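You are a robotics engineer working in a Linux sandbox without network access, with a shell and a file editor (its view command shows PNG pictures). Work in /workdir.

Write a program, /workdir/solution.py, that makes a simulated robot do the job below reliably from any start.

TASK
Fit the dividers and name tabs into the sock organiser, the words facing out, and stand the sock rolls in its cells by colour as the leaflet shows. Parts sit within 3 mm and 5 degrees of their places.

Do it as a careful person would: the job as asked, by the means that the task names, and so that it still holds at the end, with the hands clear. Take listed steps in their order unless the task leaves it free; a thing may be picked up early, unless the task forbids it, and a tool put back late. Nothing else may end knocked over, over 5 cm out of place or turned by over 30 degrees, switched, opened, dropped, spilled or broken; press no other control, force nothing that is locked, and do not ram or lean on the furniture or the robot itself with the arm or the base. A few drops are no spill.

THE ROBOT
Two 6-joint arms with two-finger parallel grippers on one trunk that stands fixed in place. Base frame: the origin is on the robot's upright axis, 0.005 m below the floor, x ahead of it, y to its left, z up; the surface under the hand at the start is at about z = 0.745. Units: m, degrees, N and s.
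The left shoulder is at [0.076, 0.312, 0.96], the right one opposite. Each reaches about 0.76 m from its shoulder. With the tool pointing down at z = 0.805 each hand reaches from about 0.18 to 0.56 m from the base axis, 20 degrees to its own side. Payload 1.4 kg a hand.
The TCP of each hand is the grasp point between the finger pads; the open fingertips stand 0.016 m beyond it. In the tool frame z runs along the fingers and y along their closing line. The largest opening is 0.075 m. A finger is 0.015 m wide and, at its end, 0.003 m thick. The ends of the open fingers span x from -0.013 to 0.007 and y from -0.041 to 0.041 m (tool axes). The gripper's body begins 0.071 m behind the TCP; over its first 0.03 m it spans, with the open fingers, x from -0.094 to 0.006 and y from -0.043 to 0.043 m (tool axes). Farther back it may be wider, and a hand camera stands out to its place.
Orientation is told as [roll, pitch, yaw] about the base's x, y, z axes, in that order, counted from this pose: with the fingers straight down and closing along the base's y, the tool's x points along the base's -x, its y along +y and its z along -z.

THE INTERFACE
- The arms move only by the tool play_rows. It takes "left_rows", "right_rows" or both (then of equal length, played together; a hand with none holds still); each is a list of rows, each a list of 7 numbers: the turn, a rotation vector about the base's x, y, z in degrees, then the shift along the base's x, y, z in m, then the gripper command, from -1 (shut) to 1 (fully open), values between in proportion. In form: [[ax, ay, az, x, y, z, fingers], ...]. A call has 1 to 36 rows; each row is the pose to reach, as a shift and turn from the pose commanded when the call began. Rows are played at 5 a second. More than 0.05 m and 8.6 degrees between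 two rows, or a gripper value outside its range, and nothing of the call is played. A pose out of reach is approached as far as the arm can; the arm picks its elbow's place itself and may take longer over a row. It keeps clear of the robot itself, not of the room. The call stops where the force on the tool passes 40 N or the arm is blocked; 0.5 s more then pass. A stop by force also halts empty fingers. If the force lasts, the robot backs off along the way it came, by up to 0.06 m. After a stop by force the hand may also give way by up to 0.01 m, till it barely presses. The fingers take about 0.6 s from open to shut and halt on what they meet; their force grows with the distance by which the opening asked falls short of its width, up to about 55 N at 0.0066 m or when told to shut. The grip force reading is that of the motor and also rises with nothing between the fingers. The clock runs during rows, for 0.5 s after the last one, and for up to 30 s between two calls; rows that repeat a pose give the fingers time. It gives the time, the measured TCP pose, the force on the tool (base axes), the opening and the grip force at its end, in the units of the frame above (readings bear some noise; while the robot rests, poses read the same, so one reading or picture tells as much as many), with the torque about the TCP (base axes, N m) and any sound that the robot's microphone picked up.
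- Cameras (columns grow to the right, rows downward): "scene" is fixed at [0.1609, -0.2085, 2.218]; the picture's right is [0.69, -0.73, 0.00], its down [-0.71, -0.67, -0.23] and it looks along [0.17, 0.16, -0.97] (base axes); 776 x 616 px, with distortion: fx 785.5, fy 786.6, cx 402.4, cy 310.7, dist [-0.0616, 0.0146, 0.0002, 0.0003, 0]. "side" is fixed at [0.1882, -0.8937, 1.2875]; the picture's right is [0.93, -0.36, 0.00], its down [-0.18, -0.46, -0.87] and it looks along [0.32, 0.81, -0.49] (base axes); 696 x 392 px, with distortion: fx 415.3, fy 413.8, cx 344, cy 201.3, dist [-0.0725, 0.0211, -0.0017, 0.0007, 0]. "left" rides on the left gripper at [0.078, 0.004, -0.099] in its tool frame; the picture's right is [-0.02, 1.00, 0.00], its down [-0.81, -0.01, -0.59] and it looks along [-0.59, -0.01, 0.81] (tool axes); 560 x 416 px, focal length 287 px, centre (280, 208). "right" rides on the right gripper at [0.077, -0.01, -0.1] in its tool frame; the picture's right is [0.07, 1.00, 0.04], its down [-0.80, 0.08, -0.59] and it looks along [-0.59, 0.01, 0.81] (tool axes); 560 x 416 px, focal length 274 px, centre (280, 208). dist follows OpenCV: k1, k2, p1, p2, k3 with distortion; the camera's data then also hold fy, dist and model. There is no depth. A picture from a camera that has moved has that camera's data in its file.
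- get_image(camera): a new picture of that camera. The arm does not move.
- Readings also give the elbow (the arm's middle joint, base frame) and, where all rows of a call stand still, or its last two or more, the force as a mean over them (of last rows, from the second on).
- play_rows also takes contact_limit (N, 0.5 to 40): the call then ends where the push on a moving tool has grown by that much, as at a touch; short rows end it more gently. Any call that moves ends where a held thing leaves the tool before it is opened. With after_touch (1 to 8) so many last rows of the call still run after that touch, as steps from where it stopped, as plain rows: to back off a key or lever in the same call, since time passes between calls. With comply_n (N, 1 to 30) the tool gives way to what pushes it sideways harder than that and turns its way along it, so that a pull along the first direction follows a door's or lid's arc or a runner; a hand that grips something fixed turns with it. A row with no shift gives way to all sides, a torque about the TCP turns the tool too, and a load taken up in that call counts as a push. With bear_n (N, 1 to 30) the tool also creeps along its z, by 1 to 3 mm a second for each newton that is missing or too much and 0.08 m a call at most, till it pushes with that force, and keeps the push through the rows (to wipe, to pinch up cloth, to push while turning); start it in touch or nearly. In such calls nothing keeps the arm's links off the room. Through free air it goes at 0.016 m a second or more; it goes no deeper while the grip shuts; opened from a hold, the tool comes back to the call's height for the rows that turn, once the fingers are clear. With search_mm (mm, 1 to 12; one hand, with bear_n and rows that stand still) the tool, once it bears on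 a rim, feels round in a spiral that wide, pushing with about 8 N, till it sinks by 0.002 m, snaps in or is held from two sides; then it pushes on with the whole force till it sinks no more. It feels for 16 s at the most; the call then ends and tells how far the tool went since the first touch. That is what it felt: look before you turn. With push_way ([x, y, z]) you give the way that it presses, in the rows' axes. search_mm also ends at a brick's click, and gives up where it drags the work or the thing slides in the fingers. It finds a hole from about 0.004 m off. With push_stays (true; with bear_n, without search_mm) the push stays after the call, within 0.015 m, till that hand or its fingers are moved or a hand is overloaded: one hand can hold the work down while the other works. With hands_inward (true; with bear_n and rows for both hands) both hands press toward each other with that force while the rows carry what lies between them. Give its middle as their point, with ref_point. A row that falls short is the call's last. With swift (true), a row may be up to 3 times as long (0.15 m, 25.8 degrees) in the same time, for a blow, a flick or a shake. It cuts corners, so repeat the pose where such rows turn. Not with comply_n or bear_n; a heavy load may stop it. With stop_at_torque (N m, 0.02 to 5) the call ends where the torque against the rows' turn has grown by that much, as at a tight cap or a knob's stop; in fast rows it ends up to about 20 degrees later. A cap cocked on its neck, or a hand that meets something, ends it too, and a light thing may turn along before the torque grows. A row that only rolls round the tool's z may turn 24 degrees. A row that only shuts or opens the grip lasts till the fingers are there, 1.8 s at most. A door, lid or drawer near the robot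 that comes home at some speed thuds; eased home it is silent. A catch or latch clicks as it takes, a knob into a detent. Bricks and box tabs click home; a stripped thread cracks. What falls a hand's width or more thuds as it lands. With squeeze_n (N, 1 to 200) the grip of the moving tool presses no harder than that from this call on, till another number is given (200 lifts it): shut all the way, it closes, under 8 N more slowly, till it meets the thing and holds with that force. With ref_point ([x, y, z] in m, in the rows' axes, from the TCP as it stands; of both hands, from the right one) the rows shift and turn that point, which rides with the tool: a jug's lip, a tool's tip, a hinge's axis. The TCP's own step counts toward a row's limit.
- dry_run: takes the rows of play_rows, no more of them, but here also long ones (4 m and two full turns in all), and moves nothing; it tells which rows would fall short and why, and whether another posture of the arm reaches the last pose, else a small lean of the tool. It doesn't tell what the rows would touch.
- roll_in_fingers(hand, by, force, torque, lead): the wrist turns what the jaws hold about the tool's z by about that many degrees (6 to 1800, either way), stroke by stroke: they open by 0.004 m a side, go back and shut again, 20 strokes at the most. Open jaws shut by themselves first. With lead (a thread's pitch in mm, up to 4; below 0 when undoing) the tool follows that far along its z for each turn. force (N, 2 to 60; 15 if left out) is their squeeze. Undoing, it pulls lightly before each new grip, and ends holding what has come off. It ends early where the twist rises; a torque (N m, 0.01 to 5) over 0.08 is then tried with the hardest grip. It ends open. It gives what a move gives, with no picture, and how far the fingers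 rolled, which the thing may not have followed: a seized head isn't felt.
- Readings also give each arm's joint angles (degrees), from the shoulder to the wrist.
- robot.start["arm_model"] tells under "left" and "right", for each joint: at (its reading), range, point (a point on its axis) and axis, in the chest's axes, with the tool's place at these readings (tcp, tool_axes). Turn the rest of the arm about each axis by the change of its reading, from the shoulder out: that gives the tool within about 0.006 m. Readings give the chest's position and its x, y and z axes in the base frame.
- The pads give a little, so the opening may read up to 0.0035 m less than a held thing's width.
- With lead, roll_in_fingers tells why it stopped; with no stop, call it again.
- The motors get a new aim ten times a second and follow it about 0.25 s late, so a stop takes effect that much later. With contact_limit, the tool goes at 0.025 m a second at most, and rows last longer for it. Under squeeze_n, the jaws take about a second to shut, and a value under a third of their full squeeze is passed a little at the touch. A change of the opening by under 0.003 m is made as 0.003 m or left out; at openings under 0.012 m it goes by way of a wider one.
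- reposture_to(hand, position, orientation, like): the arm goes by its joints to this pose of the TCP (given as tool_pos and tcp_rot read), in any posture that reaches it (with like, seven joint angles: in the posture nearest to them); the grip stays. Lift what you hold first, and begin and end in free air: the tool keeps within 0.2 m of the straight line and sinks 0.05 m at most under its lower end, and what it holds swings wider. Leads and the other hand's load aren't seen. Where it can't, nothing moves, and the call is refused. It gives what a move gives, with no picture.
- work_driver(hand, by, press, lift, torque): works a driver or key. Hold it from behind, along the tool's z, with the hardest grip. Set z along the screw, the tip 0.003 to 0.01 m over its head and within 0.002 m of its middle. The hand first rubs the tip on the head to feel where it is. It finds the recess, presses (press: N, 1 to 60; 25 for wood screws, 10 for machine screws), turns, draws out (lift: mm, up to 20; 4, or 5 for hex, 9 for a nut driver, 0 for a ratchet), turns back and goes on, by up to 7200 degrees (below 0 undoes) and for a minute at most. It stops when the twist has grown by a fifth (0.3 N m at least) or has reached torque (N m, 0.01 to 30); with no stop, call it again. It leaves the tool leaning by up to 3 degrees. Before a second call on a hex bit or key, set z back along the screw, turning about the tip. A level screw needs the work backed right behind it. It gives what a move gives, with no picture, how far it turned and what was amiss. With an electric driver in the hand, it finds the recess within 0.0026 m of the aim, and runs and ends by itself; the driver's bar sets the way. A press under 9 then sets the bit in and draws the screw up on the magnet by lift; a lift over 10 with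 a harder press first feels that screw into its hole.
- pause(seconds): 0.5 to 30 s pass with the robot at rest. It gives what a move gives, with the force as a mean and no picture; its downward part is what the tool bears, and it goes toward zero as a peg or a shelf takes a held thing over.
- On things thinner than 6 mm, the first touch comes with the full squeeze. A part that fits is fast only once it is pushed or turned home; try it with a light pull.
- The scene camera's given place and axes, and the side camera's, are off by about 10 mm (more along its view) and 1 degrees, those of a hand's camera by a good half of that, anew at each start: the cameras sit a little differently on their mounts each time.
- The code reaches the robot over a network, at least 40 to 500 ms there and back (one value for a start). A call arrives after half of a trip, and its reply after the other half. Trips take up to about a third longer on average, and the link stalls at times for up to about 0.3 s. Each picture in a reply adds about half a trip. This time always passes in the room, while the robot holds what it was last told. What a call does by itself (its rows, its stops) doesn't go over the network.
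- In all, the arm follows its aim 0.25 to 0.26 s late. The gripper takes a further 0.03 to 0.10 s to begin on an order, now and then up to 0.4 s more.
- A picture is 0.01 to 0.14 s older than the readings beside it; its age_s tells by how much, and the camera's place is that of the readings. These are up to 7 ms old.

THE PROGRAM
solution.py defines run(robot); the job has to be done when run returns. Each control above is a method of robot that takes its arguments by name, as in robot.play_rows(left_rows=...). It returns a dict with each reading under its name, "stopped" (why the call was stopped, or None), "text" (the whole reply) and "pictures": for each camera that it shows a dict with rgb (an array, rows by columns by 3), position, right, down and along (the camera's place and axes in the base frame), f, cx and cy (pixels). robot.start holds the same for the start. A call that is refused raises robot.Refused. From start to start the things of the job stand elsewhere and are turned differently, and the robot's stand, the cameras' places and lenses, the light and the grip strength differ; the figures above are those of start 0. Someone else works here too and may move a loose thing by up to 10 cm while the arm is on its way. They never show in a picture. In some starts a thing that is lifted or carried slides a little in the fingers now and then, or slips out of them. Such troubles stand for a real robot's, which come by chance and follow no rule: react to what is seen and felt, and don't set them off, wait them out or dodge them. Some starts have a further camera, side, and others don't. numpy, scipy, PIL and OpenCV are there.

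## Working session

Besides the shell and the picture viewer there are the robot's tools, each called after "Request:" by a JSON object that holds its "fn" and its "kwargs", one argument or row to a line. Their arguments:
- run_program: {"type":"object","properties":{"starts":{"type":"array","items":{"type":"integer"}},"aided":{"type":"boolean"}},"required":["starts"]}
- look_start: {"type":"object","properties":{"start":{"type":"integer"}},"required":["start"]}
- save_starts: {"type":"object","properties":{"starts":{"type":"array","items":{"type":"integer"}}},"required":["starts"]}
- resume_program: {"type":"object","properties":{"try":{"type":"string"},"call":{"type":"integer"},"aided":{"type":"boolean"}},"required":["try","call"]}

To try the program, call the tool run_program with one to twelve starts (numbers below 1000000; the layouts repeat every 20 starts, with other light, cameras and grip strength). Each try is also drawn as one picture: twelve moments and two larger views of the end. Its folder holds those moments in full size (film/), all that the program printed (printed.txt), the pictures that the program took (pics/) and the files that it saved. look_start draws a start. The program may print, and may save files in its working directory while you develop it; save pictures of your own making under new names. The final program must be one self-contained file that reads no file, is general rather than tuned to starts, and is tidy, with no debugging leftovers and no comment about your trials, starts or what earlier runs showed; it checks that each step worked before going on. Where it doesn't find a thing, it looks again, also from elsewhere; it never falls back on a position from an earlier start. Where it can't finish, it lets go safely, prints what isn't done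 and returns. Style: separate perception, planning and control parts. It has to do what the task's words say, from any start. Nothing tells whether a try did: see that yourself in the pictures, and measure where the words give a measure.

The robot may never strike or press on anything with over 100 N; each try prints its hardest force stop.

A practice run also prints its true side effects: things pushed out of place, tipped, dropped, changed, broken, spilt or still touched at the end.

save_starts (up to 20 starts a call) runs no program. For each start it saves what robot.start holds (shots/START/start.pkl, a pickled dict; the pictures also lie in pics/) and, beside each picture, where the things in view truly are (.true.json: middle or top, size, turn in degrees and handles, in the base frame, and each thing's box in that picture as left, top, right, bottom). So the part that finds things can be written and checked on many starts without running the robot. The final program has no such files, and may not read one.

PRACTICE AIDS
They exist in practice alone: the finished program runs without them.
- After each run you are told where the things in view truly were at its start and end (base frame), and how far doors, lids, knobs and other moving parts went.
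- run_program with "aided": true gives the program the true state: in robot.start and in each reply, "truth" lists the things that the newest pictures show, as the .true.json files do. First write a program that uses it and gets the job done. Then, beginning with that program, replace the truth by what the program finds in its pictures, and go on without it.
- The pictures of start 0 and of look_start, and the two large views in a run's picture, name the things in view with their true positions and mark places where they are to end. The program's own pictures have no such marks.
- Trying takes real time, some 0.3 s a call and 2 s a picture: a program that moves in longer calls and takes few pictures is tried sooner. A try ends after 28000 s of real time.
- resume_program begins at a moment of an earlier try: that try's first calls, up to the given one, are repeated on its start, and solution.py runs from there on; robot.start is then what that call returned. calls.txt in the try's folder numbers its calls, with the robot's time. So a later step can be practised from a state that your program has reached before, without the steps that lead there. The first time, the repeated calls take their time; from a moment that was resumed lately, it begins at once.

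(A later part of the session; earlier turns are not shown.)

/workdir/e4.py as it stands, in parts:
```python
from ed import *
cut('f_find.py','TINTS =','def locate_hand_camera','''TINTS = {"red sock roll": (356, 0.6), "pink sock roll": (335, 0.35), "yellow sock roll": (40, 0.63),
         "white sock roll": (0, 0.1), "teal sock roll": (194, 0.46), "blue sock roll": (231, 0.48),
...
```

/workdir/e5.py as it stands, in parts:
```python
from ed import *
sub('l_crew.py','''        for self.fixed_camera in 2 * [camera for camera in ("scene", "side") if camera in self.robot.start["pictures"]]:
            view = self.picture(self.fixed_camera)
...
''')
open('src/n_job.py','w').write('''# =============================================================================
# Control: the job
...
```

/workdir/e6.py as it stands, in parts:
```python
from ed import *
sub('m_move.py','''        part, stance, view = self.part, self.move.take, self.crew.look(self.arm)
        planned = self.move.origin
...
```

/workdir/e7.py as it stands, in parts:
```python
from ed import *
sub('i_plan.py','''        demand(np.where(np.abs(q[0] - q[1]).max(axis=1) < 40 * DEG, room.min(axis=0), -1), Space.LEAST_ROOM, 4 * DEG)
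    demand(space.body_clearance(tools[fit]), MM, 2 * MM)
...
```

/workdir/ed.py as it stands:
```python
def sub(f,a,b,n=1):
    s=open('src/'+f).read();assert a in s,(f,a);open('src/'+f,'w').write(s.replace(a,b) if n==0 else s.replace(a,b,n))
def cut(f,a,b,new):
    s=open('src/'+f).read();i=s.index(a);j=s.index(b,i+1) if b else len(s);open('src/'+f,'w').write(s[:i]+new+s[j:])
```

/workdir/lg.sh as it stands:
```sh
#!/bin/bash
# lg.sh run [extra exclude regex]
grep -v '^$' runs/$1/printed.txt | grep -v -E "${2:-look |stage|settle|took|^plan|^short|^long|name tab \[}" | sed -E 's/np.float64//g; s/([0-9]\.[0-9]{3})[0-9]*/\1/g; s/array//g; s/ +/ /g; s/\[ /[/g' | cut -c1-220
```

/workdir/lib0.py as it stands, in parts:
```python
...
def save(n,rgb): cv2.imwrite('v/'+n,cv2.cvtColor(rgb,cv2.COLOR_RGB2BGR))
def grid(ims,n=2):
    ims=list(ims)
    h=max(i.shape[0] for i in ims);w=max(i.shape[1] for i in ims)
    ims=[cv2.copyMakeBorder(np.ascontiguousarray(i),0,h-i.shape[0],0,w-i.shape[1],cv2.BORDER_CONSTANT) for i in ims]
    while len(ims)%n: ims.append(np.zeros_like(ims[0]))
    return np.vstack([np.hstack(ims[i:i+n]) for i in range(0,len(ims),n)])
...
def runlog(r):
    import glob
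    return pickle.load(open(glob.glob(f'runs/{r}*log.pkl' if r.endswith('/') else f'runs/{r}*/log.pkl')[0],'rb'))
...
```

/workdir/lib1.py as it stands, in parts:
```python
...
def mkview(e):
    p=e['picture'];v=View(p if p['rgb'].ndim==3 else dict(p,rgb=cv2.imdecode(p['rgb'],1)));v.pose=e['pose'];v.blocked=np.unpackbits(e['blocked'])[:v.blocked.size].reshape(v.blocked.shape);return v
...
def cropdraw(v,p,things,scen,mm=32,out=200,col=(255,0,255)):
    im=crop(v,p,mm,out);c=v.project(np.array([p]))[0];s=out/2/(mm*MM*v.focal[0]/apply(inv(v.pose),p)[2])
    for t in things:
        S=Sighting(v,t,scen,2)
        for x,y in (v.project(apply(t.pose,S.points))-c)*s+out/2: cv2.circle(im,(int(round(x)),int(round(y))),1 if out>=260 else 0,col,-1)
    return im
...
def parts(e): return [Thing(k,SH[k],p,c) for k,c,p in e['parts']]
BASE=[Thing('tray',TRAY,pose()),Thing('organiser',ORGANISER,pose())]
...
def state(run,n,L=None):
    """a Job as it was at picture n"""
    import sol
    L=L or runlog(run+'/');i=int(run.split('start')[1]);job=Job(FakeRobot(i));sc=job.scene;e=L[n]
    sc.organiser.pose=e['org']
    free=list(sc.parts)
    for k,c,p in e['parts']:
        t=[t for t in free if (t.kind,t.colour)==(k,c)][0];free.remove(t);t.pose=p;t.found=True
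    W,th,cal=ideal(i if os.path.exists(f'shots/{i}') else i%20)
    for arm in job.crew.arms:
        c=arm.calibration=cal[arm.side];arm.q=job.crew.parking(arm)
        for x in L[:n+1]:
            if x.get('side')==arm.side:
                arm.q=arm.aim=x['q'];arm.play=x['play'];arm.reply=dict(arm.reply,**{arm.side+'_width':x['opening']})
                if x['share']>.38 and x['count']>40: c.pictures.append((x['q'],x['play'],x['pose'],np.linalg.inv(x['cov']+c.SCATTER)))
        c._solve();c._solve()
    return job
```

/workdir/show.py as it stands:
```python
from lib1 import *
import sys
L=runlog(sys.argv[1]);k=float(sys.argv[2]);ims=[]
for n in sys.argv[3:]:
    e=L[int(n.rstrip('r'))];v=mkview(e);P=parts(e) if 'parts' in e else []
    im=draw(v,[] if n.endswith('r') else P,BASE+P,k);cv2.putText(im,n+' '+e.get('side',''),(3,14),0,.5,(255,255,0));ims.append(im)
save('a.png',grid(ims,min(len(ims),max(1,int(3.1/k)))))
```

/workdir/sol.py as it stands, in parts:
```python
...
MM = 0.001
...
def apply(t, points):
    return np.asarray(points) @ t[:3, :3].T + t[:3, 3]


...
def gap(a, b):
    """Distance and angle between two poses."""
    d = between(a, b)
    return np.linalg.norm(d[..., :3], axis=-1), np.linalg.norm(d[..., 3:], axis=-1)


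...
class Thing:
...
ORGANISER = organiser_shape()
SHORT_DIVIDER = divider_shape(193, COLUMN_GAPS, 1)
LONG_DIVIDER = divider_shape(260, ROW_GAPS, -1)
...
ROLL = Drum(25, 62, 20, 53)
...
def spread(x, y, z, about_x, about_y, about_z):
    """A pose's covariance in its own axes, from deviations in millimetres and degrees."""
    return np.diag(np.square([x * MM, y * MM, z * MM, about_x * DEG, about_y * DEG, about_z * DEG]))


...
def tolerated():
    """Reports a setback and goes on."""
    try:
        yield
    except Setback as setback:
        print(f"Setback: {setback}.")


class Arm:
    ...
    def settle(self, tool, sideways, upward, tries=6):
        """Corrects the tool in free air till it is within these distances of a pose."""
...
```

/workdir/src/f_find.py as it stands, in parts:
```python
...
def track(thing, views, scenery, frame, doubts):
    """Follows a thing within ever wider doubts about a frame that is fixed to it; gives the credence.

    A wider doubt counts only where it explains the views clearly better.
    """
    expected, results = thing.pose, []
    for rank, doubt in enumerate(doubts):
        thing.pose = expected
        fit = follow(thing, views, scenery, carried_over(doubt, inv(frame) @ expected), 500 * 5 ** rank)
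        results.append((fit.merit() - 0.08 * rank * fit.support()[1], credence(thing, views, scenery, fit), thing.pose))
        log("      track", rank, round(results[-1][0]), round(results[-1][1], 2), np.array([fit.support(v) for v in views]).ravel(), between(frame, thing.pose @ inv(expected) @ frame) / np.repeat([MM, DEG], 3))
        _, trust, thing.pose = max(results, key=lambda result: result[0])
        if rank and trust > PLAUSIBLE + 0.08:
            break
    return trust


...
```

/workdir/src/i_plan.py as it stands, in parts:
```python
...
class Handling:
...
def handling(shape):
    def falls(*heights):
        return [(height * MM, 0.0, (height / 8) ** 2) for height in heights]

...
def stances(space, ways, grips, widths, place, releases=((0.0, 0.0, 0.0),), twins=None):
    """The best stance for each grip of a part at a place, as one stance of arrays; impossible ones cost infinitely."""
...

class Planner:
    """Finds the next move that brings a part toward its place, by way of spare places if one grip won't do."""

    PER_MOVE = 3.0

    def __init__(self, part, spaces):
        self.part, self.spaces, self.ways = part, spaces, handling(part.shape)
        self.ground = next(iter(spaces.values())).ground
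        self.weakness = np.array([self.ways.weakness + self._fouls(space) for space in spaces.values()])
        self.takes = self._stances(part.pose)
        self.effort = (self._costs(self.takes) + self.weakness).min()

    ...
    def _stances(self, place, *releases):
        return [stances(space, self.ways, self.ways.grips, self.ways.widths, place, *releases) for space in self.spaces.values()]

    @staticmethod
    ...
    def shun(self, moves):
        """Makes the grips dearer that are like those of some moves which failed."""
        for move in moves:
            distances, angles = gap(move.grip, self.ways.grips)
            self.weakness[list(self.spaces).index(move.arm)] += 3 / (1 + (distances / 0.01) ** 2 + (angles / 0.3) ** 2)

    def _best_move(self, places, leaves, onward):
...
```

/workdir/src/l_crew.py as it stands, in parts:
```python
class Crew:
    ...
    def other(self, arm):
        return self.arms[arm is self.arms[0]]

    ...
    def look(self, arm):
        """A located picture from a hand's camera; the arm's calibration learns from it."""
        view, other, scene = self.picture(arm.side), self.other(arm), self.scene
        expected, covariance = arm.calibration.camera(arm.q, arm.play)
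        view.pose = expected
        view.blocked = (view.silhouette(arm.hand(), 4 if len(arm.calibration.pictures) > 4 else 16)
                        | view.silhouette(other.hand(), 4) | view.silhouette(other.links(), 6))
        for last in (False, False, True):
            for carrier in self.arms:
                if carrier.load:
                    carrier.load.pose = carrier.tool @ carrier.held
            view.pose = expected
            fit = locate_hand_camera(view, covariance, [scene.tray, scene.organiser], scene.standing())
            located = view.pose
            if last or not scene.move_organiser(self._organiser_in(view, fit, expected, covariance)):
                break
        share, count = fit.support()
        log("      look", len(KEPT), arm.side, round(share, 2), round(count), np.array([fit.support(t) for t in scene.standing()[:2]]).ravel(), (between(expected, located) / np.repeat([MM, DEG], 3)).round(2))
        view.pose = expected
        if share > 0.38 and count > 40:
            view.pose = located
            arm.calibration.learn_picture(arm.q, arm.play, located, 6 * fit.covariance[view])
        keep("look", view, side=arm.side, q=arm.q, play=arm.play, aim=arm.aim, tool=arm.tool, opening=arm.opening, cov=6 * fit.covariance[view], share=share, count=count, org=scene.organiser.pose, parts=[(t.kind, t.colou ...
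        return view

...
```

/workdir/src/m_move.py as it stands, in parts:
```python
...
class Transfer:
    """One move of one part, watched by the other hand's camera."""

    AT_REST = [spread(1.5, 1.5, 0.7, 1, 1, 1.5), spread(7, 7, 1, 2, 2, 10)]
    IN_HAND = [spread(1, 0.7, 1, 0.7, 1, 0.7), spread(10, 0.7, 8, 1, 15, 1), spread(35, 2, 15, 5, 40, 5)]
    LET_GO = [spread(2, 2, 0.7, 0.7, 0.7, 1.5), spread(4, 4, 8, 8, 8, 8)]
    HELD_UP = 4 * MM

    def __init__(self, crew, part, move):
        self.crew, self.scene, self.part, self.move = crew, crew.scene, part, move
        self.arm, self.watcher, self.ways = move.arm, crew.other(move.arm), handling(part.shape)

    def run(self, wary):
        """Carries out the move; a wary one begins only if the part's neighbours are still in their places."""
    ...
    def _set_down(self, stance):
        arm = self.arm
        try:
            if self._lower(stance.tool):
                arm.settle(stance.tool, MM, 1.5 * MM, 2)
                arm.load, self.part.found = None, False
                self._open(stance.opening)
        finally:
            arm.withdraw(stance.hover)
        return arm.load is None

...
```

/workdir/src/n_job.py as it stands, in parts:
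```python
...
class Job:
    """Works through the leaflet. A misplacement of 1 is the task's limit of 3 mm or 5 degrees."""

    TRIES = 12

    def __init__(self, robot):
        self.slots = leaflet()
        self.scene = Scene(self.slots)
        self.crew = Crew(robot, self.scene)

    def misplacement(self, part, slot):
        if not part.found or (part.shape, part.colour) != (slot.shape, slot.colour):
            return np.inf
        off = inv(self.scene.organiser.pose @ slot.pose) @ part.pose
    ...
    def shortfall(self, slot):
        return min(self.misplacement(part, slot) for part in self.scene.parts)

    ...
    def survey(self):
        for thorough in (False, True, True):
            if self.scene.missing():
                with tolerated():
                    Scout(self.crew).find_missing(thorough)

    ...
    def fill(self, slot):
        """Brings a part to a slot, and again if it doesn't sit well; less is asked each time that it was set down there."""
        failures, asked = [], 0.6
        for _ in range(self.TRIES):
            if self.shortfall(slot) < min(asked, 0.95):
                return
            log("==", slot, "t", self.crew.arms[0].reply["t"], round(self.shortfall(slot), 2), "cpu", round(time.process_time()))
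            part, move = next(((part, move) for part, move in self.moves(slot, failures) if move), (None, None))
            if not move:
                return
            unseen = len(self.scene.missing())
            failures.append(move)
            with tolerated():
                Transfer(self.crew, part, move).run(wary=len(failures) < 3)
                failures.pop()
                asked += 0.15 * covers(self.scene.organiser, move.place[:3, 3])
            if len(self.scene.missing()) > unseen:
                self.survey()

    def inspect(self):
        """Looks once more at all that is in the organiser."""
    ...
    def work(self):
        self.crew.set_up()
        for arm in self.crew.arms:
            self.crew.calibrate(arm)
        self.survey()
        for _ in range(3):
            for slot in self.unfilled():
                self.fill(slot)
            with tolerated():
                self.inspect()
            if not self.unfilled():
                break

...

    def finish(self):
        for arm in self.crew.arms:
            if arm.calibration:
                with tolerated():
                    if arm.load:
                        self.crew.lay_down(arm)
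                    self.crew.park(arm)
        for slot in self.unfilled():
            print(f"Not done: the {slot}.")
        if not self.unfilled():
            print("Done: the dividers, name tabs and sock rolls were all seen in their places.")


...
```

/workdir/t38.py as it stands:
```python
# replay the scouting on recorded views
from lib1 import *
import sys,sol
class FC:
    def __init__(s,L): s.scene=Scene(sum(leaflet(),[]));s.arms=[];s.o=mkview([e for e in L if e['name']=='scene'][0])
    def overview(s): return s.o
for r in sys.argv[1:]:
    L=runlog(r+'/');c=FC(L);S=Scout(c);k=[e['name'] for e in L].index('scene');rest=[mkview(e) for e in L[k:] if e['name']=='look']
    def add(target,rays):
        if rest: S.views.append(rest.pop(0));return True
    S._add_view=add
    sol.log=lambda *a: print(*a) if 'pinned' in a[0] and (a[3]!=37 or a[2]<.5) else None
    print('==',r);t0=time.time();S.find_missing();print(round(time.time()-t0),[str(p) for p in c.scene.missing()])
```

```bash
cd /workdir && ls runs/017_start17 runs/017_start17/film; ls runs/017_start17/pics | tail -3; head -c 600 runs/017_start17/pics/$(ls runs/017_start17/pics | grep json | tail -1); echo; grep inspect runs/017_start17/printed.txt | sed -E 's/ +/ /g'
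```

```text
runs/017_start17:
calls.txt
film
film.png
log.pkl
pics
printed.txt
solution.py

runs/017_start17/film:
00_0s.png
01_55s.png
02_104s.png
03_169s.png
04_264s.png
05_428s.png
06_594s.png
07_759s.png
08_933s.png
09_1150s.png
10_1415s.png
11_1664s.png
901_left.png
903_right.json
903_right.png
{"position": [0.2643, -0.1084, 0.9737], "right": [-0.0234, 0.7913, 0.611], "down": [0.8313, -0.3241, 0.4516], "along": [0.5554, 0.5184, -0.6503], "f": 279.5, "cx": 280.0, "cy": 208.0, "age_s": 0.032}
inspect short divider 3 0.77 0.25 [-0.5 -0. 30.6]
inspect short divider 3 0.75 0.3 [66.4 -0.4 30.5]
inspect short divider 3 0.84 0.23 [-67.5 -0.2 30.4]
inspect long divider 3 0.81 0.42 [ -1. -34.1 29.8]
inspect long divider 3 0.73 0.25 [-0.3 32.8 29.9]
inspect orange name tab 3 0.68 0.23 [-135.2 0.5 44. ]
inspect yellow name tab 3 0.77 0.57 [-136.3 68.5 44.1]
inspect green name tab 3 0.52 0.34 [-136.4 -67.4 43.8]
inspect white sock roll 5 0.6 0.42 [-32.7 0.2 38.7]
inspect pink sock roll 3 0.62 0.55 [-100.9 -68.5 39.6]
inspect pink sock roll 5 0.64 0.52 [-33.3 -68.4 38.5]
inspect white sock roll 5 0.63 0.18 [-100.8 -0.5 39. ]
inspect teal sock roll 4 0.68 0.72 [ 31.5 -67.6 38.7]
inspect blue sock roll 3 0.61 0.2 [33.1 67.1 38.6]
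inspect yellow sock roll 5 0.68 0.24 [-101.1 67.3 39.3]
inspect teal sock roll 3 0.67 0.56 [100.3 -65.2 38.9]
inspect blue sock roll 3 0.66 0.63 [99.4 68.6 38.7]
inspect red sock roll 5 0.67 0.43 [32.3 0.4 39.3]
inspect yellow sock roll 5 0.64 0.22 [-34.2 67.1 39.1]
inspect red sock roll 3 0.63 0.32 [100. 0.9 38.9]
```

```bash
cd /workdir && cat > e8.py <<'EOF'
from ed import *
sub('i_plan.py','''    def falls(*heights):
        return [(height * MM, 0.0, (height / 8) ** 2) for height in heights]''','''    def falls(*heights):
        return [(height * MM, 0.0, height / 2.5 if shape is ROLL else (height / 8) ** 2) for height in heights]''')
sub('m_move.py','LET_GO = [spread(2, 2, 0.7, 0.7, 0.7, 1.5),','LET_GO = [spread(2, 2, 0.4, 0.25, 0.25, 1.5),')
sub('m_move.py','AT_REST = [spread(1.5, 1.5, 0.7, 1, 1, 1.5), spread(7, 7, 1, 2, 2, 10)]','AT_REST = [spread(1.5, 1.5, 0.5, 0.4, 0.4, 1.5), spread(7, 7, 1, 2, 2, 10)]')
sub('m_move.py','arm.settle(stance.tool, MM, 1.5 * MM, 2)','arm.settle(stance.tool, 0.8 * MM, 1.5 * MM, 4 if self.part.colour else 1)')
sub('f_find.py','''    expected, results = thing.pose, []
''','''    expected, results, margin = thing.pose, [], 0.16 if thing.shape.WOBBLE else 0.08
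''')
sub('f_find.py','0.08 * rank *','margin * rank *')
cut('n_job.py','        for _ in range(3):\n            for slot in self.unfilled','    def finish','''        for limit in (0.75, self.LIMIT, self.LIMIT):
            for slot in wanting:
                self.fill(slot)
            with tolerated():
                self.inspect()
            wanting = [slot for slot in self.unfilled(limit) if not self.is_buried(slot)]
            if not wanting:
                break

    def unfilled(self, limit=LIMIT):
        return [slot for slot in self.slots if self.shortfall(slot) > limit]

    def is_buried(self, slot):
        """Whether a slot is a short divider's that a long one already crosses."""
        return slot.shape is SHORT_DIVIDER and any(self.shortfall(other) < 3 for other in self.slots if other.shape is LONG_DIVIDER)

''')
sub('n_job.py','''        self.survey()
        for limit''','''        self.survey()
        wanting = self.slots
        for limit''')
sub('n_job.py','    TRIES = 12\n','    TRIES = 12\n    LIMIT = 0.95\n')
sub('n_job.py','min(asked, 0.95)','min(asked, self.LIMIT)')
sub('n_job.py','asked += 0.15','asked += 0.1')
sub('l_crew.py','side=arm.side, q=arm.q','side=arm.side, first=(arm.calibration.first_foot, arm.calibration.first_seat), q=arm.q')
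sub('i_plan.py','''        """Makes the grips dearer that are like those of some moves which failed."""
        for move in moves:
            distances, angles = gap(move.grip, self.ways.grips)
''','''        """Makes the grips and places dearer that are like those of some moves which failed."""
        for move in moves:
            self.shunned.append(move.leave.tool)
            distances, angles = gap(move.grip, self.ways.grips)
''')
sub('i_plan.py','''        return [stances(space, self.ways, self.ways.grips, self.ways.widths, place, *releases) for space in self.spaces.values()]
''','''        of_arms = [stances(space, self.ways, self.ways.grips, self.ways.widths, place, *releases) for space in self.spaces.values()]
        for many, tool in itertools.product(of_arms, self.shunned):
            many.cost += 1.5 * alike(tool, many.tool)
        return of_arms
''')
sub('i_plan.py','''            distances, angles = gap(move.grip, self.ways.grips)
            self.weakness[list(self.spaces).index(move.arm)] += 3 / (1 + (distances / 0.01) ** 2 + (angles / 0.3) ** 2)
''','''            self.weakness[list(self.spaces).index(move.arm)] += alike(move.grip, self.ways.grips)
''')
sub('i_plan.py','''        self.ground = next(iter(spaces.values())).ground
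''','''        self.ground, self.shunned = next(iter(spaces.values())).ground, []
''')
sub('i_plan.py','''class Planner:''','''def alike(a, b):
    """How much (0 to 1) two poses of a tool resemble each other."""
    distance, angle = gap(a, b)
    return 1 / (1 + (distance / 0.015) ** 2 + (angle / 0.3) ** 2)


class Planner:''')
EOF
python3 e8.py && python3 build.py full.py && ONLY=1 python3 t26.py 17 && sed -i "s/^                arm.q=arm.aim=x\['q'\];/                c.first_foot,c.first_seat=x.get('first',(c.first_foot,c.first_seat));arm.q=arm.aim=x['q'];/" lib1.py
```

```text
17 [0.43 0.07] 10  r19/20d0 r8/0d3 r23/30d3>r0/0d0 |
```

Request:
{"fn": "run_program", "kwargs": {
  "starts": [100,101,103,104,105,106,107,108]
}}

```text
start 100: the simulator could not run this start; take another

start 101: the simulator could not run this start; take another

start 103: the program ran to its end; ended at 2213 s after 994 calls; force stops 0; side effects: wj tab green on the floor; picture: runs/018_start103/film.png
truly, at the start (base frame, m): sock organiser middle [0.491, 0.076, 0.779], turned -87.0 degrees; short divider middle [0.496, -0.107, 0.775], turned -178.0 degrees; short divider middle [0.5, -0.13, 0.775], turned -177.0 degrees; short divider middle [0.495, -0.155, 0.775], turned 180.0 degrees; long divider middle [0.504, -0.214, 0.775], turned -177.0 degrees; long divider middle [0.506, -0.256, 0.775], turned -177.0 degrees; yellow name tab middle [0.508, -0.313, 0.771], turned -87.0 degrees; orange name tab middle [0.593, -0.309, 0.771], turned -87.0 degrees; green name tab middle [0.377, -0.341, 0.763], turned -165.0 degrees; yellow sock roll middle [0.606, 0.357, 0.784], turned -164.0 degrees; yellow sock roll middle [0.366, 0.416, 0.784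], turned -140.0 degrees; blue sock roll middle [0.541, 0.232, 0.784], turned -105.0 degrees; blue sock roll middle [0.522, 0.321, 0.784], turned -166.0 degrees; white sock roll middle [0.463, 0.243, 0.784], turned 108.0 degrees; white sock roll middle [0.606, 0.475, 0.784], turned 104.0 degrees; red sock roll middle [0.455, 0.41, 0.784], turned -172.0 degrees
truly, at the end (base frame, m): sock organiser middle [0.491, 0.076, 0.779], turned -87.0 degrees; short divider middle [0.424, 0.073, 0.783], turned -87.0 degrees; short divider middle [0.558, 0.08, 0.783], turned -87.0 degrees; short divider middle [0.491, 0.076, 0.783], turned -87.0 degrees; long divider middle [0.493, 0.043, 0.783], turned -177.0 degrees; long divider middle [0.49, 0.11, 0.783], turned -177.0 degrees; yellow name tab middle [0.353, 0.138, 0.797], turned -87.0 degrees; orange name tab middle [0.593, -0.309, 0.771], turned -87.0 degrees; green name tab middle [0.491, -0.423, 0.015], turned -158.0 degrees; yellow sock roll middle [0.389, 0.137, 0.792], turned 155.0 degrees; yellow sock roll middle [0.455, 0.141, 0.792], turned -21.0 degrees; blue sock roll middle [0.522, 0.145, 0.792], turned -116.0 degrees; blue sock roll middle [0.59, 0.146, 0.792], turned 150.0 degrees; white sock roll middle [0.458, 0.074, 0.792], turned 90.0 degrees; white sock roll middle [0.391, 0.071, 0.792], turned -177.0 degrees; red sock roll middle [0.591, 0.082, 0.792], turned 67.0 degrees

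start 104: the program did not end by itself; ended at 187 s after 78 calls; force stops 0; side effects: none; picture: runs/018_start104/film.png
truly, at the start (base frame, m): sock organiser middle [0.4, 0.093, 0.779], turned -85.0 degrees; short divider middle [0.414, -0.072, 0.775], turned -176.0 degrees; short divider middle [0.418, -0.113, 0.775], turned -175.0 degrees; short divider middle [0.422, -0.155, 0.775], turned -175.0 degrees; long divider middle [0.425, -0.197, 0.775], turned -175.0 degrees; long divider middle [0.429, -0.239, 0.775], turned -175.0 degrees; yellow name tab middle [0.434, -0.296, 0.771], turned -85.0 degrees; orange name tab middle [0.518, -0.288, 0.771], turned -85.0 degrees; green name tab middle [0.349, -0.303, 0.771], turned -85.0 degrees; yellow sock roll middle [0.263, 0.338, 0.784], turned 170.0 degrees; yellow sock roll middle [0.339, 0.433, 0.784], turned -159.0 degrees; blue sock roll middle [0.496, 0.422, 0.784], turned 99.0 degrees; blue sock roll middle [0.35, 0.329, 0.784], turned -102.0 degrees; white sock roll middle [0.266, 0.231, 0.784], turned -93.0 degrees; white sock roll middle [0.408, 0.369, 0.784], turned -143.0 degrees; red sock roll middle [0.269, 0.427, 0.784], turned 106.0 degrees
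truly, at the end (base frame, m): sock organiser middle [0.4, 0.093, 0.779], turned -85.0 degrees; short divider middle [0.414, -0.072, 0.775], turned -176.0 degrees; short divider middle [0.418, -0.113, 0.775], turned -175.0 degrees; short divider middle [0.422, -0.155, 0.775], turned -175.0 degrees; long divider middle [0.425, -0.197, 0.775], turned -175.0 degrees; long divider middle [0.429, -0.239, 0.775], turned -175.0 degrees; yellow name tab middle [0.434, -0.296, 0.771], turned -85.0 degrees; orange name tab middle [0.518, -0.288, 0.771], turned -85.0 degrees; green name tab middle [0.349, -0.303, 0.771], turned -85.0 degrees; yellow sock roll middle [0.263, 0.338, 0.784], turned 170.0 degrees; yellow sock roll middle [0.339, 0.433, 0.784], turned -159.0 degrees; blue sock roll middle [0.496, 0.422, 0.784], turned 99.0 degrees; blue sock roll middle [0.35, 0.329, 0.784], turned -102.0 degrees; white sock roll middle [0.266, 0.231, 0.784], turned -93.0 degrees; white sock roll middle [0.408, 0.369, 0.784], turned -143.0 degrees; red sock roll middle [0.269, 0.427, 0.784], turned 106.0 degrees
498 [  0.39 161.57   0.56 336.26] [ 0.13  0.16  1.07  0.13 -0.03 -0.33]
   pinned 3 0.65 37 [124.6 170.9  30.7] [2. 0. 0.]
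   lead 0.34 [212. 190.  30.]
   pinned 3 0.65 37 [212.3 190.1  25. ] [ 1. -1.  0.]
   lead 0.33 [-30. 240.  30.]
      look 23 left 0.54 539 [  0.53 207.1    0.54 331.87] [-0.38 -0.73  0.66 -0.21 -0.11 -0.29]
      look 24 left 0.53 284 [  0.51 132.61   0.56 151.6 ] [-1.17 -0.29 -0.06 -0.08  0.14  0.03]
   pinned 3 0.64 37 [-30.5 239.1  31.8] [-1. -1.  0.]
   lead 0.31 [-102.  344.   30.]
      look 25 left 0.54 419 [  0.56 270.     0.51 149.28] [-0.31 -0.17  0.52  0.1  -0.05 -0.04]
   pinned 3 0.62 37 [-101.9  344.4   31.3] [-1.  0. -0.]
   lead 0.29 [ 50. 182.  30.]
   pinned 5 0.64 37 [ 50.2 181.3  31.8] [-0. -0.  0.]
   lead 0.23 [-122.  148.   30.]
   pinned 3 0.67 37 [-121.6  148.1   31.8] [-1. -0.  0.]
   lead 0.2 [-120.  254.   30.]
   pinned 5 0.61 37 [-116.4  256.8   30.9] [-1.  0.  1.]
   lead 0.19 [-60. 182.  30.]
      look 26 left 0.53 281 [  0.49 123.66   0.56 157.4 ] [-0.74  0.01 -0.08 -0.03  0.08 -0.02]
   pinned 3 0.62 37 [-58.7 182.6  31.3] [ 0. -1.  2.]
   lead 0.09 [ 36. 362.  30.]
   pinned 3 0.3 37 [ 38.6 359.7  25.1] [ 2. -0. -0.]
   lead 0.02 [196. 558.  30.]
      look 27 left 0.63 68 [ 0.63 68.42  0.    0.  ] [ 0.05  0.28 -0.13 -0.02  0.01 -0.05]
      look 28 left 0.0 0 [0. 0. 0. 0.] [0. 0. 0. 0. 0. 0.]
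   pinned 3 0.16 37 [196.2 560.1  26.6] [ 0. -1.  0.]
   lead 0.02 [318. 462.  30.]
      look 29 left 0.73 76 [ 0.73 75.95  0.    0.  ] [-0.46  0.73 -0.58  0.01 -0.12 -0.13]
   pinned 3 0.2 37 [298.7 455.2  79.2] [-41. -19. -18.]
   lead 0.0 [238. 514.  30.]
   pinned 3 0.17 37 [256.  503.2  40.7] [-2. 49. -3.]
   lead -0.0 [ 78. 598.  30.]
      look 30 left 0.77 247 [  0.77 247.49   0.     0.  ] [-0.53  0.42  1.38 -0.15  0.12 -0.29]
      look 31 left 0.0 0 [0. 0. 0. 0.] [0. 0. 0. 0. 0. 0.]
   pinned 3 0.28 37 [ 84.  626.1  15. ] [ 86. -25.  24.]
   lead -0.0 [118. 558.  30.]
   pinned 3 0.14 37 [121.6 554.5  27. ] [-0.  3. -0.]
      look 32 right 0.57 726 [  0.57 725.6    0.     0.  ] [-0.21 -0.26 -0.63  0.21 -0.07 -0.19]
      look 33 right 0.45 746 [  0.43 362.2    0.48 383.47] [-0.15 -0.33 -0.58  0.09 -0.04 -0.02]
      look 34 right 0.44 732 [  0.42 514.79   0.49 216.73] [-0.21 -0.19  0.07  0.14  0.1  -0.11]
      look 35 right 0.41 581 [  0.42 420.28   0.4  160.91] [-0.47 -0.48 -0.46  0.06 -0.06  0.16]
      look 36 right 0.51 817 [  0.5  548.19   0.51 268.4 ] [-0.42 -0.57  0.12 -0.07 -0.   -0.03]

start 105: the program ran to its end; ended at 2030 s after 1077 calls; force stops 0; side effects: none; picture: runs/018_start105/film.png
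truly, at the start (base frame, m): sock organiser middle [0.511, -0.007, 0.775], turned -96.0 degrees; short divider middle [0.494, -0.171, 0.771], turned 174.0 degrees; short divider middle [0.49, -0.213, 0.771], turned 174.0 degrees; short divider middle [0.485, -0.255, 0.771], turned 174.0 degrees; long divider middle [0.481, -0.296, 0.771], turned 174.0 degrees; long divider middle [0.476, -0.338, 0.771], turned 174.0 degrees; yellow name tab middle [0.461, -0.452, 0.75], turned -18.0 degrees; orange name tab middle [0.551, -0.364, 0.756], turned -6.0 degrees; green name tab middle [0.325, -0.383, 0.759], turned 71.0 degrees; yellow sock roll middle [0.406, 0.261, 0.78], turned -47.0 degrees; yellow sock roll middle [0.491, 0.244, 0.78], turned -128.0 degrees; blue sock roll middle [0.643, 0.167, 0.78], turned -39.0 degrees; blue sock roll middle [0.523, 0.335, 0.78], turned -115.0 degrees; white sock roll middle [0.397, 0.161, 0.78], turned -67.0 degrees; white sock roll middle [0.751, 0.388, 0.774], turned 125.0 degrees; red sock roll middle [0.611, 0.319, 0.78], turned -36.0 degrees
truly, at the end (base frame, m): sock organiser middle [0.511, -0.007, 0.775], turned -96.0 degrees; short divider middle [0.444, 0.0, 0.779], turned -96.0 degrees; short divider middle [0.511, -0.007, 0.779], turned -96.0 degrees; short divider middle [0.577, -0.014, 0.779], turned -96.0 degrees; long divider middle [0.507, -0.04, 0.779], turned 174.0 degrees; long divider middle [0.515, 0.027, 0.779], turned 174.0 degrees; yellow name tab middle [0.383, 0.074, 0.793], turned -96.0 degrees; orange name tab middle [0.376, 0.009, 0.793], turned -96.0 degrees; green name tab middle [0.369, -0.059, 0.793], turned -98.0 degrees; yellow sock roll middle [0.485, 0.064, 0.788], turned 92.0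 degrees; yellow sock roll middle [0.419, 0.071, 0.788], turned -138.0 degrees; blue sock roll middle [0.551, 0.058, 0.788], turned -109.0 degrees; blue sock roll middle [0.619, 0.049, 0.788], turned 154.0 degrees; white sock roll middle [0.477, -0.003, 0.788], turned -57.0 degrees; white sock roll middle [0.411, 0.002, 0.788], turned 145.0 degrees; red sock roll middle [0.544, -0.01, 0.788], turned -78.0 degrees

start 106: the program ran to its end; ended at 1673 s after 941 calls; force stops 0; side effects: none; picture: runs/018_start106/film.png
truly, at the start (base frame, m): sock organiser middle [0.434, 0.02, 0.764], turned -91.0 degrees; short divider middle [0.43, -0.145, 0.76], turned 179.0 degrees; short divider middle [0.429, -0.187, 0.76], turned 179.0 degrees; short divider middle [0.428, -0.229, 0.76], turned 179.0 degrees; long divider middle [0.427, -0.271, 0.76], turned 179.0 degrees; long divider middle [0.426, -0.313, 0.76], turned 179.0 degrees; yellow name tab middle [0.457, -0.399, 0.75], turned -128.0 degrees; orange name tab middle [0.51, -0.372, 0.756], turned -91.0 degrees; green name tab middle [0.301, -0.386, 0.747], turned -175.0 degrees; yellow sock roll middle [0.492, 0.354, 0.769], turned -53.0 degrees; yellow sock roll middle [0.414, 0.264, 0.769], turned 10.0 degrees; blue sock roll middle [0.335, 0.343, 0.769], turned -85.0 degrees; blue sock roll middle [0.499, 0.272, 0.769], turned 164.0 degrees; white sock roll middle [0.404, 0.186, 0.769], turned -173.0 degrees; white sock roll middle [0.734, 0.324, 0.763], turned 100.0 degrees; red sock roll middle [0.306, 0.197, 0.769], turned -50.0 degrees
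truly, at the end (base frame, m): sock organiser middle [0.434, 0.02, 0.764], turned -91.0 degrees; short divider middle [0.367, 0.022, 0.768], turned -91.0 degrees; short divider middle [0.434, 0.021, 0.768], turned -91.0 degrees; short divider middle [0.501, 0.019, 0.768], turned -91.0 degrees; long divider middle [0.435, 0.054, 0.768], turned 179.0 degrees; long divider middle [0.432, -0.013, 0.768], turned 179.0 degrees; yellow name tab middle [0.3, 0.089, 0.782], turned -92.0 degrees; orange name tab middle [0.298, 0.025, 0.782], turned -92.0 degrees; green name tab middle [0.296, -0.044, 0.782], turned -91.0 degrees; yellow sock roll middle [0.333, 0.09, 0.777], turned 36.0 degrees; yellow sock roll middle [0.402, 0.087, 0.777], turned 30.0 degrees; blue sock roll middle [0.468, 0.087, 0.777], turned -76.0 degrees; blue sock roll middle [0.535, 0.086, 0.777], turned 73.0 degrees; white sock roll middle [0.4, 0.02, 0.777], turned -164.0 degrees; white sock roll middle [0.334, 0.022, 0.777], turned 60.0 degrees; red sock roll middle [0.533, 0.02, 0.777], turned -1.0 degrees

start 107: the simulator could not run this start; take another

start 108: the simulator could not run this start; take another
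```

```bash
cd /workdir; free -m; ls -la --time-style=full-iso runs/018*/printed.txt; ls runs | tail -9; dmesg 2>/dev/null | tail -5; cat /sys/fs/cgroup/memory.events 2>/dev/null; tail -3 runs/018_start104/calls.txt | cut -c1-200
```

```text
               total        used        free      shared  buff/cache   available
Mem:            3984         358        3582          13         272        3626
Swap:              0           0           0
-rw-r--r-- 1 agent agent  4619 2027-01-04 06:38:28.498933718 +0000 runs/018_start100/printed.txt
-rw-r--r-- 1 agent agent  5316 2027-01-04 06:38:35.090933996 +0000 runs/018_start101/printed.txt
-rw-r--r-- 1 agent agent 85272 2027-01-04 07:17:55.387033549 +0000 runs/018_start103/printed.txt
-rw-r--r-- 1 agent agent  4642 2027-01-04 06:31:26.518915919 +0000 runs/018_start104/printed.txt
-rw-r--r-- 1 agent agent 93206 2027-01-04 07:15:57.491028577 +0000 runs/018_start105/printed.txt
-rw-r--r-- 1 agent agent 79197 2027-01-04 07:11:25.187017091 +0000 runs/018_start106/printed.txt
-rw-r--r-- 1 agent agent  4824 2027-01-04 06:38:30.126933787 +0000 runs/018_start107/printed.txt
-rw-r--r-- 1 agent agent  5306 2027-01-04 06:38:38.010934119 +0000 runs/018_start108/printed.txt
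017_start2
018_start100
018_start101
018_start103
018_start104
018_start105
018_start106
018_start107
018_start108
76 184.5 s get_image
77 186.5 s play_rows
78 186.6 s get_image
```

```bash
cd /workdir && cat > mem.py <<'EOF'
import sys,runpy,resource
sys.argv=sys.argv[1:];runpy.run_path(sys.argv[0]);print('peak MB',resource.getrusage(0).ru_maxrss//1024)
EOF
sed -i 's/Scene(sum(leaflet(),\[\]))/Scene(leaflet())/; s/S.find_missing()/S.find_missing(False)/' t38.py; python3 mem.py t38.py 016_start1 | tail -12; python3 mem.py t26.py 1 | tail -1; python3 -c "
import sol,resource;print(resource.getrusage(0).ru_maxrss//1024)"; ./lg.sh 018_start103 'look |lead|pinned|again|track|stage|settle|leave|load|shut|inspect|tints' | cut -c1-170 | sed -n '15,60p'
```

```text
   pinned 3 0.63 98 [  -0.1 -248.9   22.7] [0. 0. 0.]
   pinned 3 0.59 131 [   0.5 -291.    22.4] [ 0.  0. -0.]
   pinned 3 -0.01 98 [ -29.7 -335.4   30.5] [ 9. -0. -0.]
   pinned 4 -0.24 131 [ -34.6 -250.4   19.6] [-171.   -0.    0.]
   pinned 3 0.21 98 [  19.3 -182.    23.7] [-166.    1.    1.]
   pinned 3 0.66 98 [   0.  -164.6   22.5] [1. 0. 0.]
   pinned 4 0.65 24 [ -66.4 -384.4    9.2] [-30. -30.  85.]
   pinned 4 -0.28 24 [ -67.8 -385.     6. ] [ 95. 100.  41.]
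   pinned 4 0.66 24 [  -0.  -390.1   17.8] [  0.   1. -90.]
   pinned 5 0.64 24 [  85.1 -390.    17.9] [  1.   0. -90.]
43 ['long divider']
peak MB 562
peak MB 360
98
 placed True [-0.54 -0.01 -0.13 -0.14 -0.1 0.04]
== yellow name tab before the left column t 545.9 159.17 cpu 157
plan yellow name tab 1.32 floor 1.59 right hand [0. -390. 18.] [-136. 67. 44.] costs [0.47 0.45] open [34.6 34.6] tilt [30. 30.] drop 0
 placed True [-0.78 -0.59 0.27 -0.04 -0.06 -0.48]
== orange name tab before the middle column t 596.5 149.64 cpu 160
plan orange name tab inf floor inf left hand [85. -390. 18.] [-136. 0. 44.] costs [inf inf] open [36. 36.] tilt [179. 179.] drop 0
== green name tab before the right column t 596.5 115.66 cpu 161
plan green name tab 2.29 floor 1.62 right hand [-133. -412. 10.] [-136. -67. 44.] costs [0.21 0.85] open [56. 56.] tilt [28. 45.] drop 6
!! held up [1.6 4.4] 4.411
 placed True [0.75 1.69 20.94 -17.54 0.25 1.68]
== green name tab before the right column t 656.7 7.01 cpu 165
plan green name tab 1.28 floor 1.63 left hand [-134. -68. 65.] [-136. -67. 44.] costs [0.46 0.39] open [34.6 34.6] tilt [25. 20.] drop 0
Setback: the green name tab is no longer where it was.
== green name tab before the right column t 920.3 151.45 cpu 235
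plan green name tab inf floor inf left hand [316. -94. 5.] [-136. -67. 44.] costs [inf inf] open [36. 36.] tilt [105. 179.] drop 0
== blue sock roll in row 1 of the left column t 920.3 32.4 cpu 235
plan blue sock roll 2.01 floor 2.26 left hand [41. 243. 31.] [100. 67. 39.] costs [0.2 0.63] open [70. 59.] tilt [35. 34.] drop 0
 placed True [1.53 -2. 0.2 0.14 0.22 0.02]
== blue sock roll in row 1 of the left column t 1044.3 0.84 cpu 239
plan blue sock roll 2.37 floor 3.69 left hand [102. 65. 39.] [100. 67. 39.] costs [0.43 0.41] open [64. 64.] tilt [29. 30.] drop 0
 placed True [1.2 -1.8 0.27 0.06 0.11 0. ]
== blue sock roll in row 2 of the left column t 1098.0 22.74 cpu 242
plan blue sock roll 1.82 floor 2.15 left hand [56. 153. 31.] [34. 67. 39.] costs [0.16 0.19] open [70. 70.] tilt [0. 0.] drop 0
 placed True [-0.55 0.11 0.13 -0.03 0.06 0.04]
== yellow sock roll in row 3 of the left column t 1145.7 87.79 cpu 246
plan yellow sock roll 1.71 floor 2.03 left hand [-111. 344. 31.] [-34. 67. 39.] costs [0.11 0.14] open [70. 70.] tilt [2. 0.] drop 0
 placed True [0.18 -1.04 0.15 -0.04 0.05 -0.04]
== yellow sock roll in row 4 of the left column t 1211.7 22.4 cpu 251
plan yellow sock roll 2.09 floor 2.14 left hand [127. 276. 31.] [-100. 67. 39.] costs [0.22 0.69] open [70. 59.] tilt [33. 34.] drop 0
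 placed True [1.05 -1.66 0.03 0.13 0.19 0.01]
== red sock roll in row 1 of the middle column t 1274.7 111.22 cpu 255
plan red sock roll 2.02 floor 2.21 left hand [-22. 335. 31.] [100. 0. 39.] costs [0.2 0.64] open [70. 59.] tilt [33. 34.] drop 0
 placed True [1.81 1.15 -0.04 0. 0.03 0.07]
== red sock roll in row 1 of the middle column t 1342.8 0.72 cpu 259
plan red sock roll 2.46 floor 3.56 left hand [102. 1. 39.] [100. 0. 39.] costs [0.69 0.68] open [59. 64.] tilt [44. 45.] drop 0
 placed True [-0.56 1.01 0.25 0.02 0.03 0.05]
== red sock roll in row 2 of the middle column t 1388.8 22.15 cpu 262
plan red sock roll 1.91 floor 2.17 left hand [58. 331. 31.] [34. 0. 39.] costs [0.2 0.4] open [70. 64.] tilt [30. 29.] drop 0
 placed True [-1.26 1.81 -0.01 -0.02 -0.02 0.05]
== red sock roll in row 2 of the middle column t 1468.8 0.74 cpu 265
plan red sock roll 2.13 floor 3.32 left hand [32. 2. 39.] [34. 0. 39.] costs [0.42 0.4 ] open [64. 64.] tilt [29. 29.] drop 0
 placed True [-0.11 -0.58 -0.09 -0.02 -0.01 0.01]
== white sock roll in row 3 of the middle column t 1520.7 56.09 cpu 268
plan white sock roll 1.74 floor 2.05 left hand [-21. 168. 32.] [-34. 0. 39.] costs [0.12 0.15] open [70. 70.] tilt [0. 0.] drop 0
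 placed True [-0.6 -1.36 -0.04 -0.07 -0.02 0.19]
== white sock roll in row 4 of the middle column t 1580.1 22.14 cpu 273
```

```bash
cd /workdir && ./lg.sh 018_start103 'xxx' | awk '/^== green/{c++} c==1||c==2' | head -62 | cut -c1-150 | sed -E 's/^( look [0-9]+ [a-z]+ [0-9.]+ [0-9]+) \[[^]]*\]/\1/'
```

```text
== green name tab before the right column t 596.5 115.66 cpu 161
plan green name tab 2.29 floor 1.62 right hand [-133. -412. 10.] [-136. -67. 44.] costs [0.21 0.85] open [56. 56.] tilt [28. 45.] drop 6
 look 86 right 0.7 442 [0.48 0.06 0.07 -0.06 -0.06 -0.08]
 track 0 33 0.69 [0.69 67.48] [0.15 0.03 -0.07 0.18 0.03 -0.39]
 track 1 36 0.78 [0.78 76.82] [0.1 0.24 -0.65 2.53 0.45 -0.63]
 settle 1 [0.3 0.9] [0.5 0.2 0.8]
 stage [0.4 1.1] [3.2, -1.6, -0.4]
 stage [1. 0.7] [3.2, -3.0, -1.4]
 settle 0 [1. 0.7] [0.5 0.2 0.8]
 shut 0.035 26.8 [1.6 -1.1]
 look 87 right 0.63 746 [-0.22 -0.06 0.35 -0.09 -0.01 0.08]
 look 88 left 0.57 495 [-0.76 -0.47 -0.3 -0.1 -0.02 -0.1 ]
 track 0 28 0.57 [0.58 60.31 0.52 12.94] [1.69 -0.82 -0.86 0.07 0.07 0.47]
 track 1 33 0.62 [0.67 70.63 0.5 19.92] [-3.05 -0.23 5.16 0.13 12.55 0.19]
 load True [4.41 0.44 -4.5 -0.09 -12.47 -0.25] 0.035
 leave [0.99 5.08 56. 6. ]
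 settle 3 [0.5 0.1] [-0. -0.3 0.5]
 look 89 right 0.63 680 [-0.62 -0.56 0.35 -0.09 0. 0.01]
 look 90 left 0.57 490 [-0.71 -0.38 -0.31 -0.08 0. -0.08]
 track 0 36 0.56 [0.69 87.46 0.17 7.43] [0.52 0.16 1.06 0.09 0.12 -0.87]
 track 1 34 0.66 [0.79 69.13 0.39 18.1 ] [-3.94 0.14 5.05 0.36 15.7 -0.82]
 load True [-0.6 0.35 -1.51 -0.08 -0.04 0.86] 0.035
 leave [1.02 1.9 56. 6. ]
 settle 1 [0.7 -0.6] [-0.1 -0.2 0.6]
 stage [1.1 -0.7] [0.5, -0.4, 1.0]
 stage [2.2 -0.9] [0.9, 0.4, 0.0]
 stage [1.1 4.8] [1.6, -1.3, 2.1]
!! held up [1.6 4.4] 4.411
 look 91 right 0.65 686 [-0.83 -0.18 0.08 -0.07 0. -0.06]
 look 92 left 0.57 492 [-0.53 -0.54 -0.21 -0.09 -0.01 -0.09]
 track 0 30 0.53 [0.67 85.41 0.1 4.39] [0.44 0.37 0.03 -0.15 0.81 0.16]
 track 1 26 0.59 [0.62 54.69 0.51 24.93] [-3.12 0.13 3.63 -0.84 10.27 -0.05]
 load True [-0.4 0.3 -0.11 0.13 -0.75 -0.12] 0.035
 leave [1.03 0.9 56. 6. ]
 settle 1 [0.8 1.6] [-0.2 -0.3 0.3]
 stage [1.6 -1.4] [0.2, 0.3, 1.6]
 stage [1.1 -1.7] [1.1, 0.1, 1.1]
 stage [1.2 -0.9] [0.1, 0.0, 1.3]
 stage [0.5 4.4] [-0.3, 1.0, 2.3]
 settle 3 [2.4 3.7] [-1.3 -1.5 -2.9]
 look 93 right 0.6 684 [0.04 -0.21 -0.53 -0.04 0.14 -0.01]
 look 94 left 0.58 488 [-0.64 -0.5 -0.35 -0.09 0.02 -0.07]
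 track 0 -35 0.16 [0.11 15.09 0.29 15.29] [-1.81 0.67 -1.77 -0.01 -0.1 0.4 ]
 track 1 24 0.5 [0.66 69.06 0.31 15.02] [1.69 -0.75 20.94 0.25 17.54 1.68]
 placed True [0.75 1.69 20.94 -17.54 0.25 1.68]
== green name tab before the right column t 656.7 7.01 cpu 165
plan green name tab 1.28 floor 1.63 left hand [-134. -68. 65.] [-136. -67. 44.] costs [0.46 0.39] open [34.6 34.6] tilt [25. 20.] drop 0
 look 95 left 0.55 595 [-0.1 -0.01 -0.89 0.11 0.07 -0.09]
 track 0 -3 0.01 [0.33 41.15] [-1.3 -1.14 0.2 -0.02 0.1 -1.58]
 track 1 -13 0.2 [0.25 25.94] [-1.87 -2.03 -0.03 -0.27 0.94 -3.12]
Setback: the green name tab is no longer where it was.
 look 97 right 0.64 769 [-0.01 -0.86 -0.71 0.14 -0.01 -0.16]
 look 98 right 0.76 420 [-0.87 -0.31 -1.06 -0.07 0.19 0.1 ]
 look 99 right 0.62 696 [0.57 0.91 -0.47 0.08 0.05 0.14]
 lead 0.29 [-156. -86. 17.]
 pinned 4 -0.0 24 [-152.2 -86.6 9.8] [-93. 60. -78.]
 lead 0.27 [-198. -62. 1.]
 look 100 right 0.67 712 [-0.58 0.22 -0.08 0.13 -0.13 -0.1 ]
 pinned 4 -0.25 24 [-188.4 -62.9 -0. ] [8. 107. -133.]
 lead 0.27 [-198. -98. 1.]
 pinned 4 0.24 24 [-206.6 -97.6 6.3] [-74. 75. -65.]
 lead 0.22 [-164. -36. 13.]
```

```bash
cd /workdir && cat > zoom.py <<'EOF'
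# zoom.py RUN mm out n[:x,y,z | :side] ...   crop around the tool of a side (default: the picture's own) or a point; parts of the NEXT entry are drawn with suffix +
from lib1 import *
import sys
L=runlog(sys.argv[1]+'/');mm=float(sys.argv[2]);out=int(sys.argv[3]);ims=[];at=None
for a in sys.argv[4:]:
    n,_,w=a.partition(':');d=n.count('+');n=int(n.strip('+'));e=L[n];v=mkview(e);at=w or at or e['side']
    p=np.array(eval(at))*MM if ',' in at else apply([x for x in L[:n+1] if x.get('side')==at][-1]['tool'],(0,0,.012))
    P=parts(L[n+d-1]) if d else [];B=[BASE[0],Thing('o',ORGANISER,e['org'])]
    im=cropdraw(v,p,P,B+P,mm,out);cv2.putText(im,a[:8],(3,14),0,.5,(255,255,0));ims.append(im)
save('a.png',grid(ims,min(len(ims),1400//out)))
EOF
python3 zoom.py 018_start103 40 330 87:right 88 89+ 90+ 93:-135,-67,60 94 95 97:-152,-86,10
```

```text
(no output)
```

View /workdir/v/a.png

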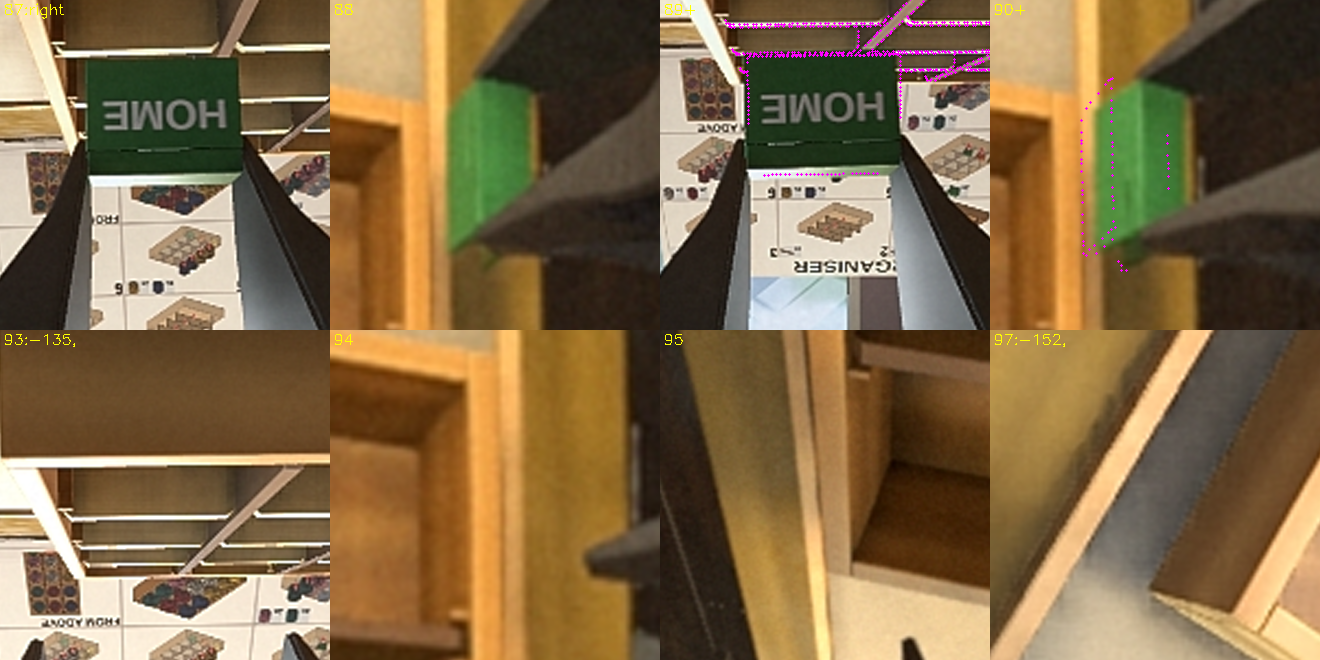

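```bash
cd /workdir && python3 show.py 018_start103/ 0.8 92r 93r 94r 95r 97r 99r; ./lg.sh 018_start103 'xxx' | awk '/^== green/{c++} c==2' | grep -E "pinned|!!|Setb" | head -30 | cut -c1-100
```

```text
Setback: the green name tab is no longer where it was.
 pinned 4 -0.0 24 [-152.2 -86.6 9.8] [-93. 60. -78.]
 pinned 4 -0.25 24 [-188.4 -62.9 -0. ] [8. 107. -133.]
 pinned 4 0.24 24 [-206.6 -97.6 6.3] [-74. 75. -65.]
 pinned 4 0.27 24 [-163.7 -33.4 13.6] [2. -1. -89.]
 pinned 4 -0.08 24 [-146.1 4.6 13. ] [-22. 15. -89.]
 pinned 4 0.24 24 [-104.3 -114.2 19.8] [8. 164. -61.]
 pinned 3 0.37 24 [300.7 40.3 8.6] [44. 53. 72.]
 pinned 4 0.34 24 [302.7 191.9 8.2] [94. -15. 21.]
 pinned 3 0.39 24 [304.7 201.9 16.3] [-155. -3. -88.]
 pinned 4 0.32 24 [313.9 -56. 3.4] [-69. 61. -90.]
 pinned 5 -0.63 24 [-143.8 -86.2 -0.6] [70. -76. -63.]
 pinned 3 0.46 24 [316.4 -93.8 5.4] [-60. 58. -84.]
```

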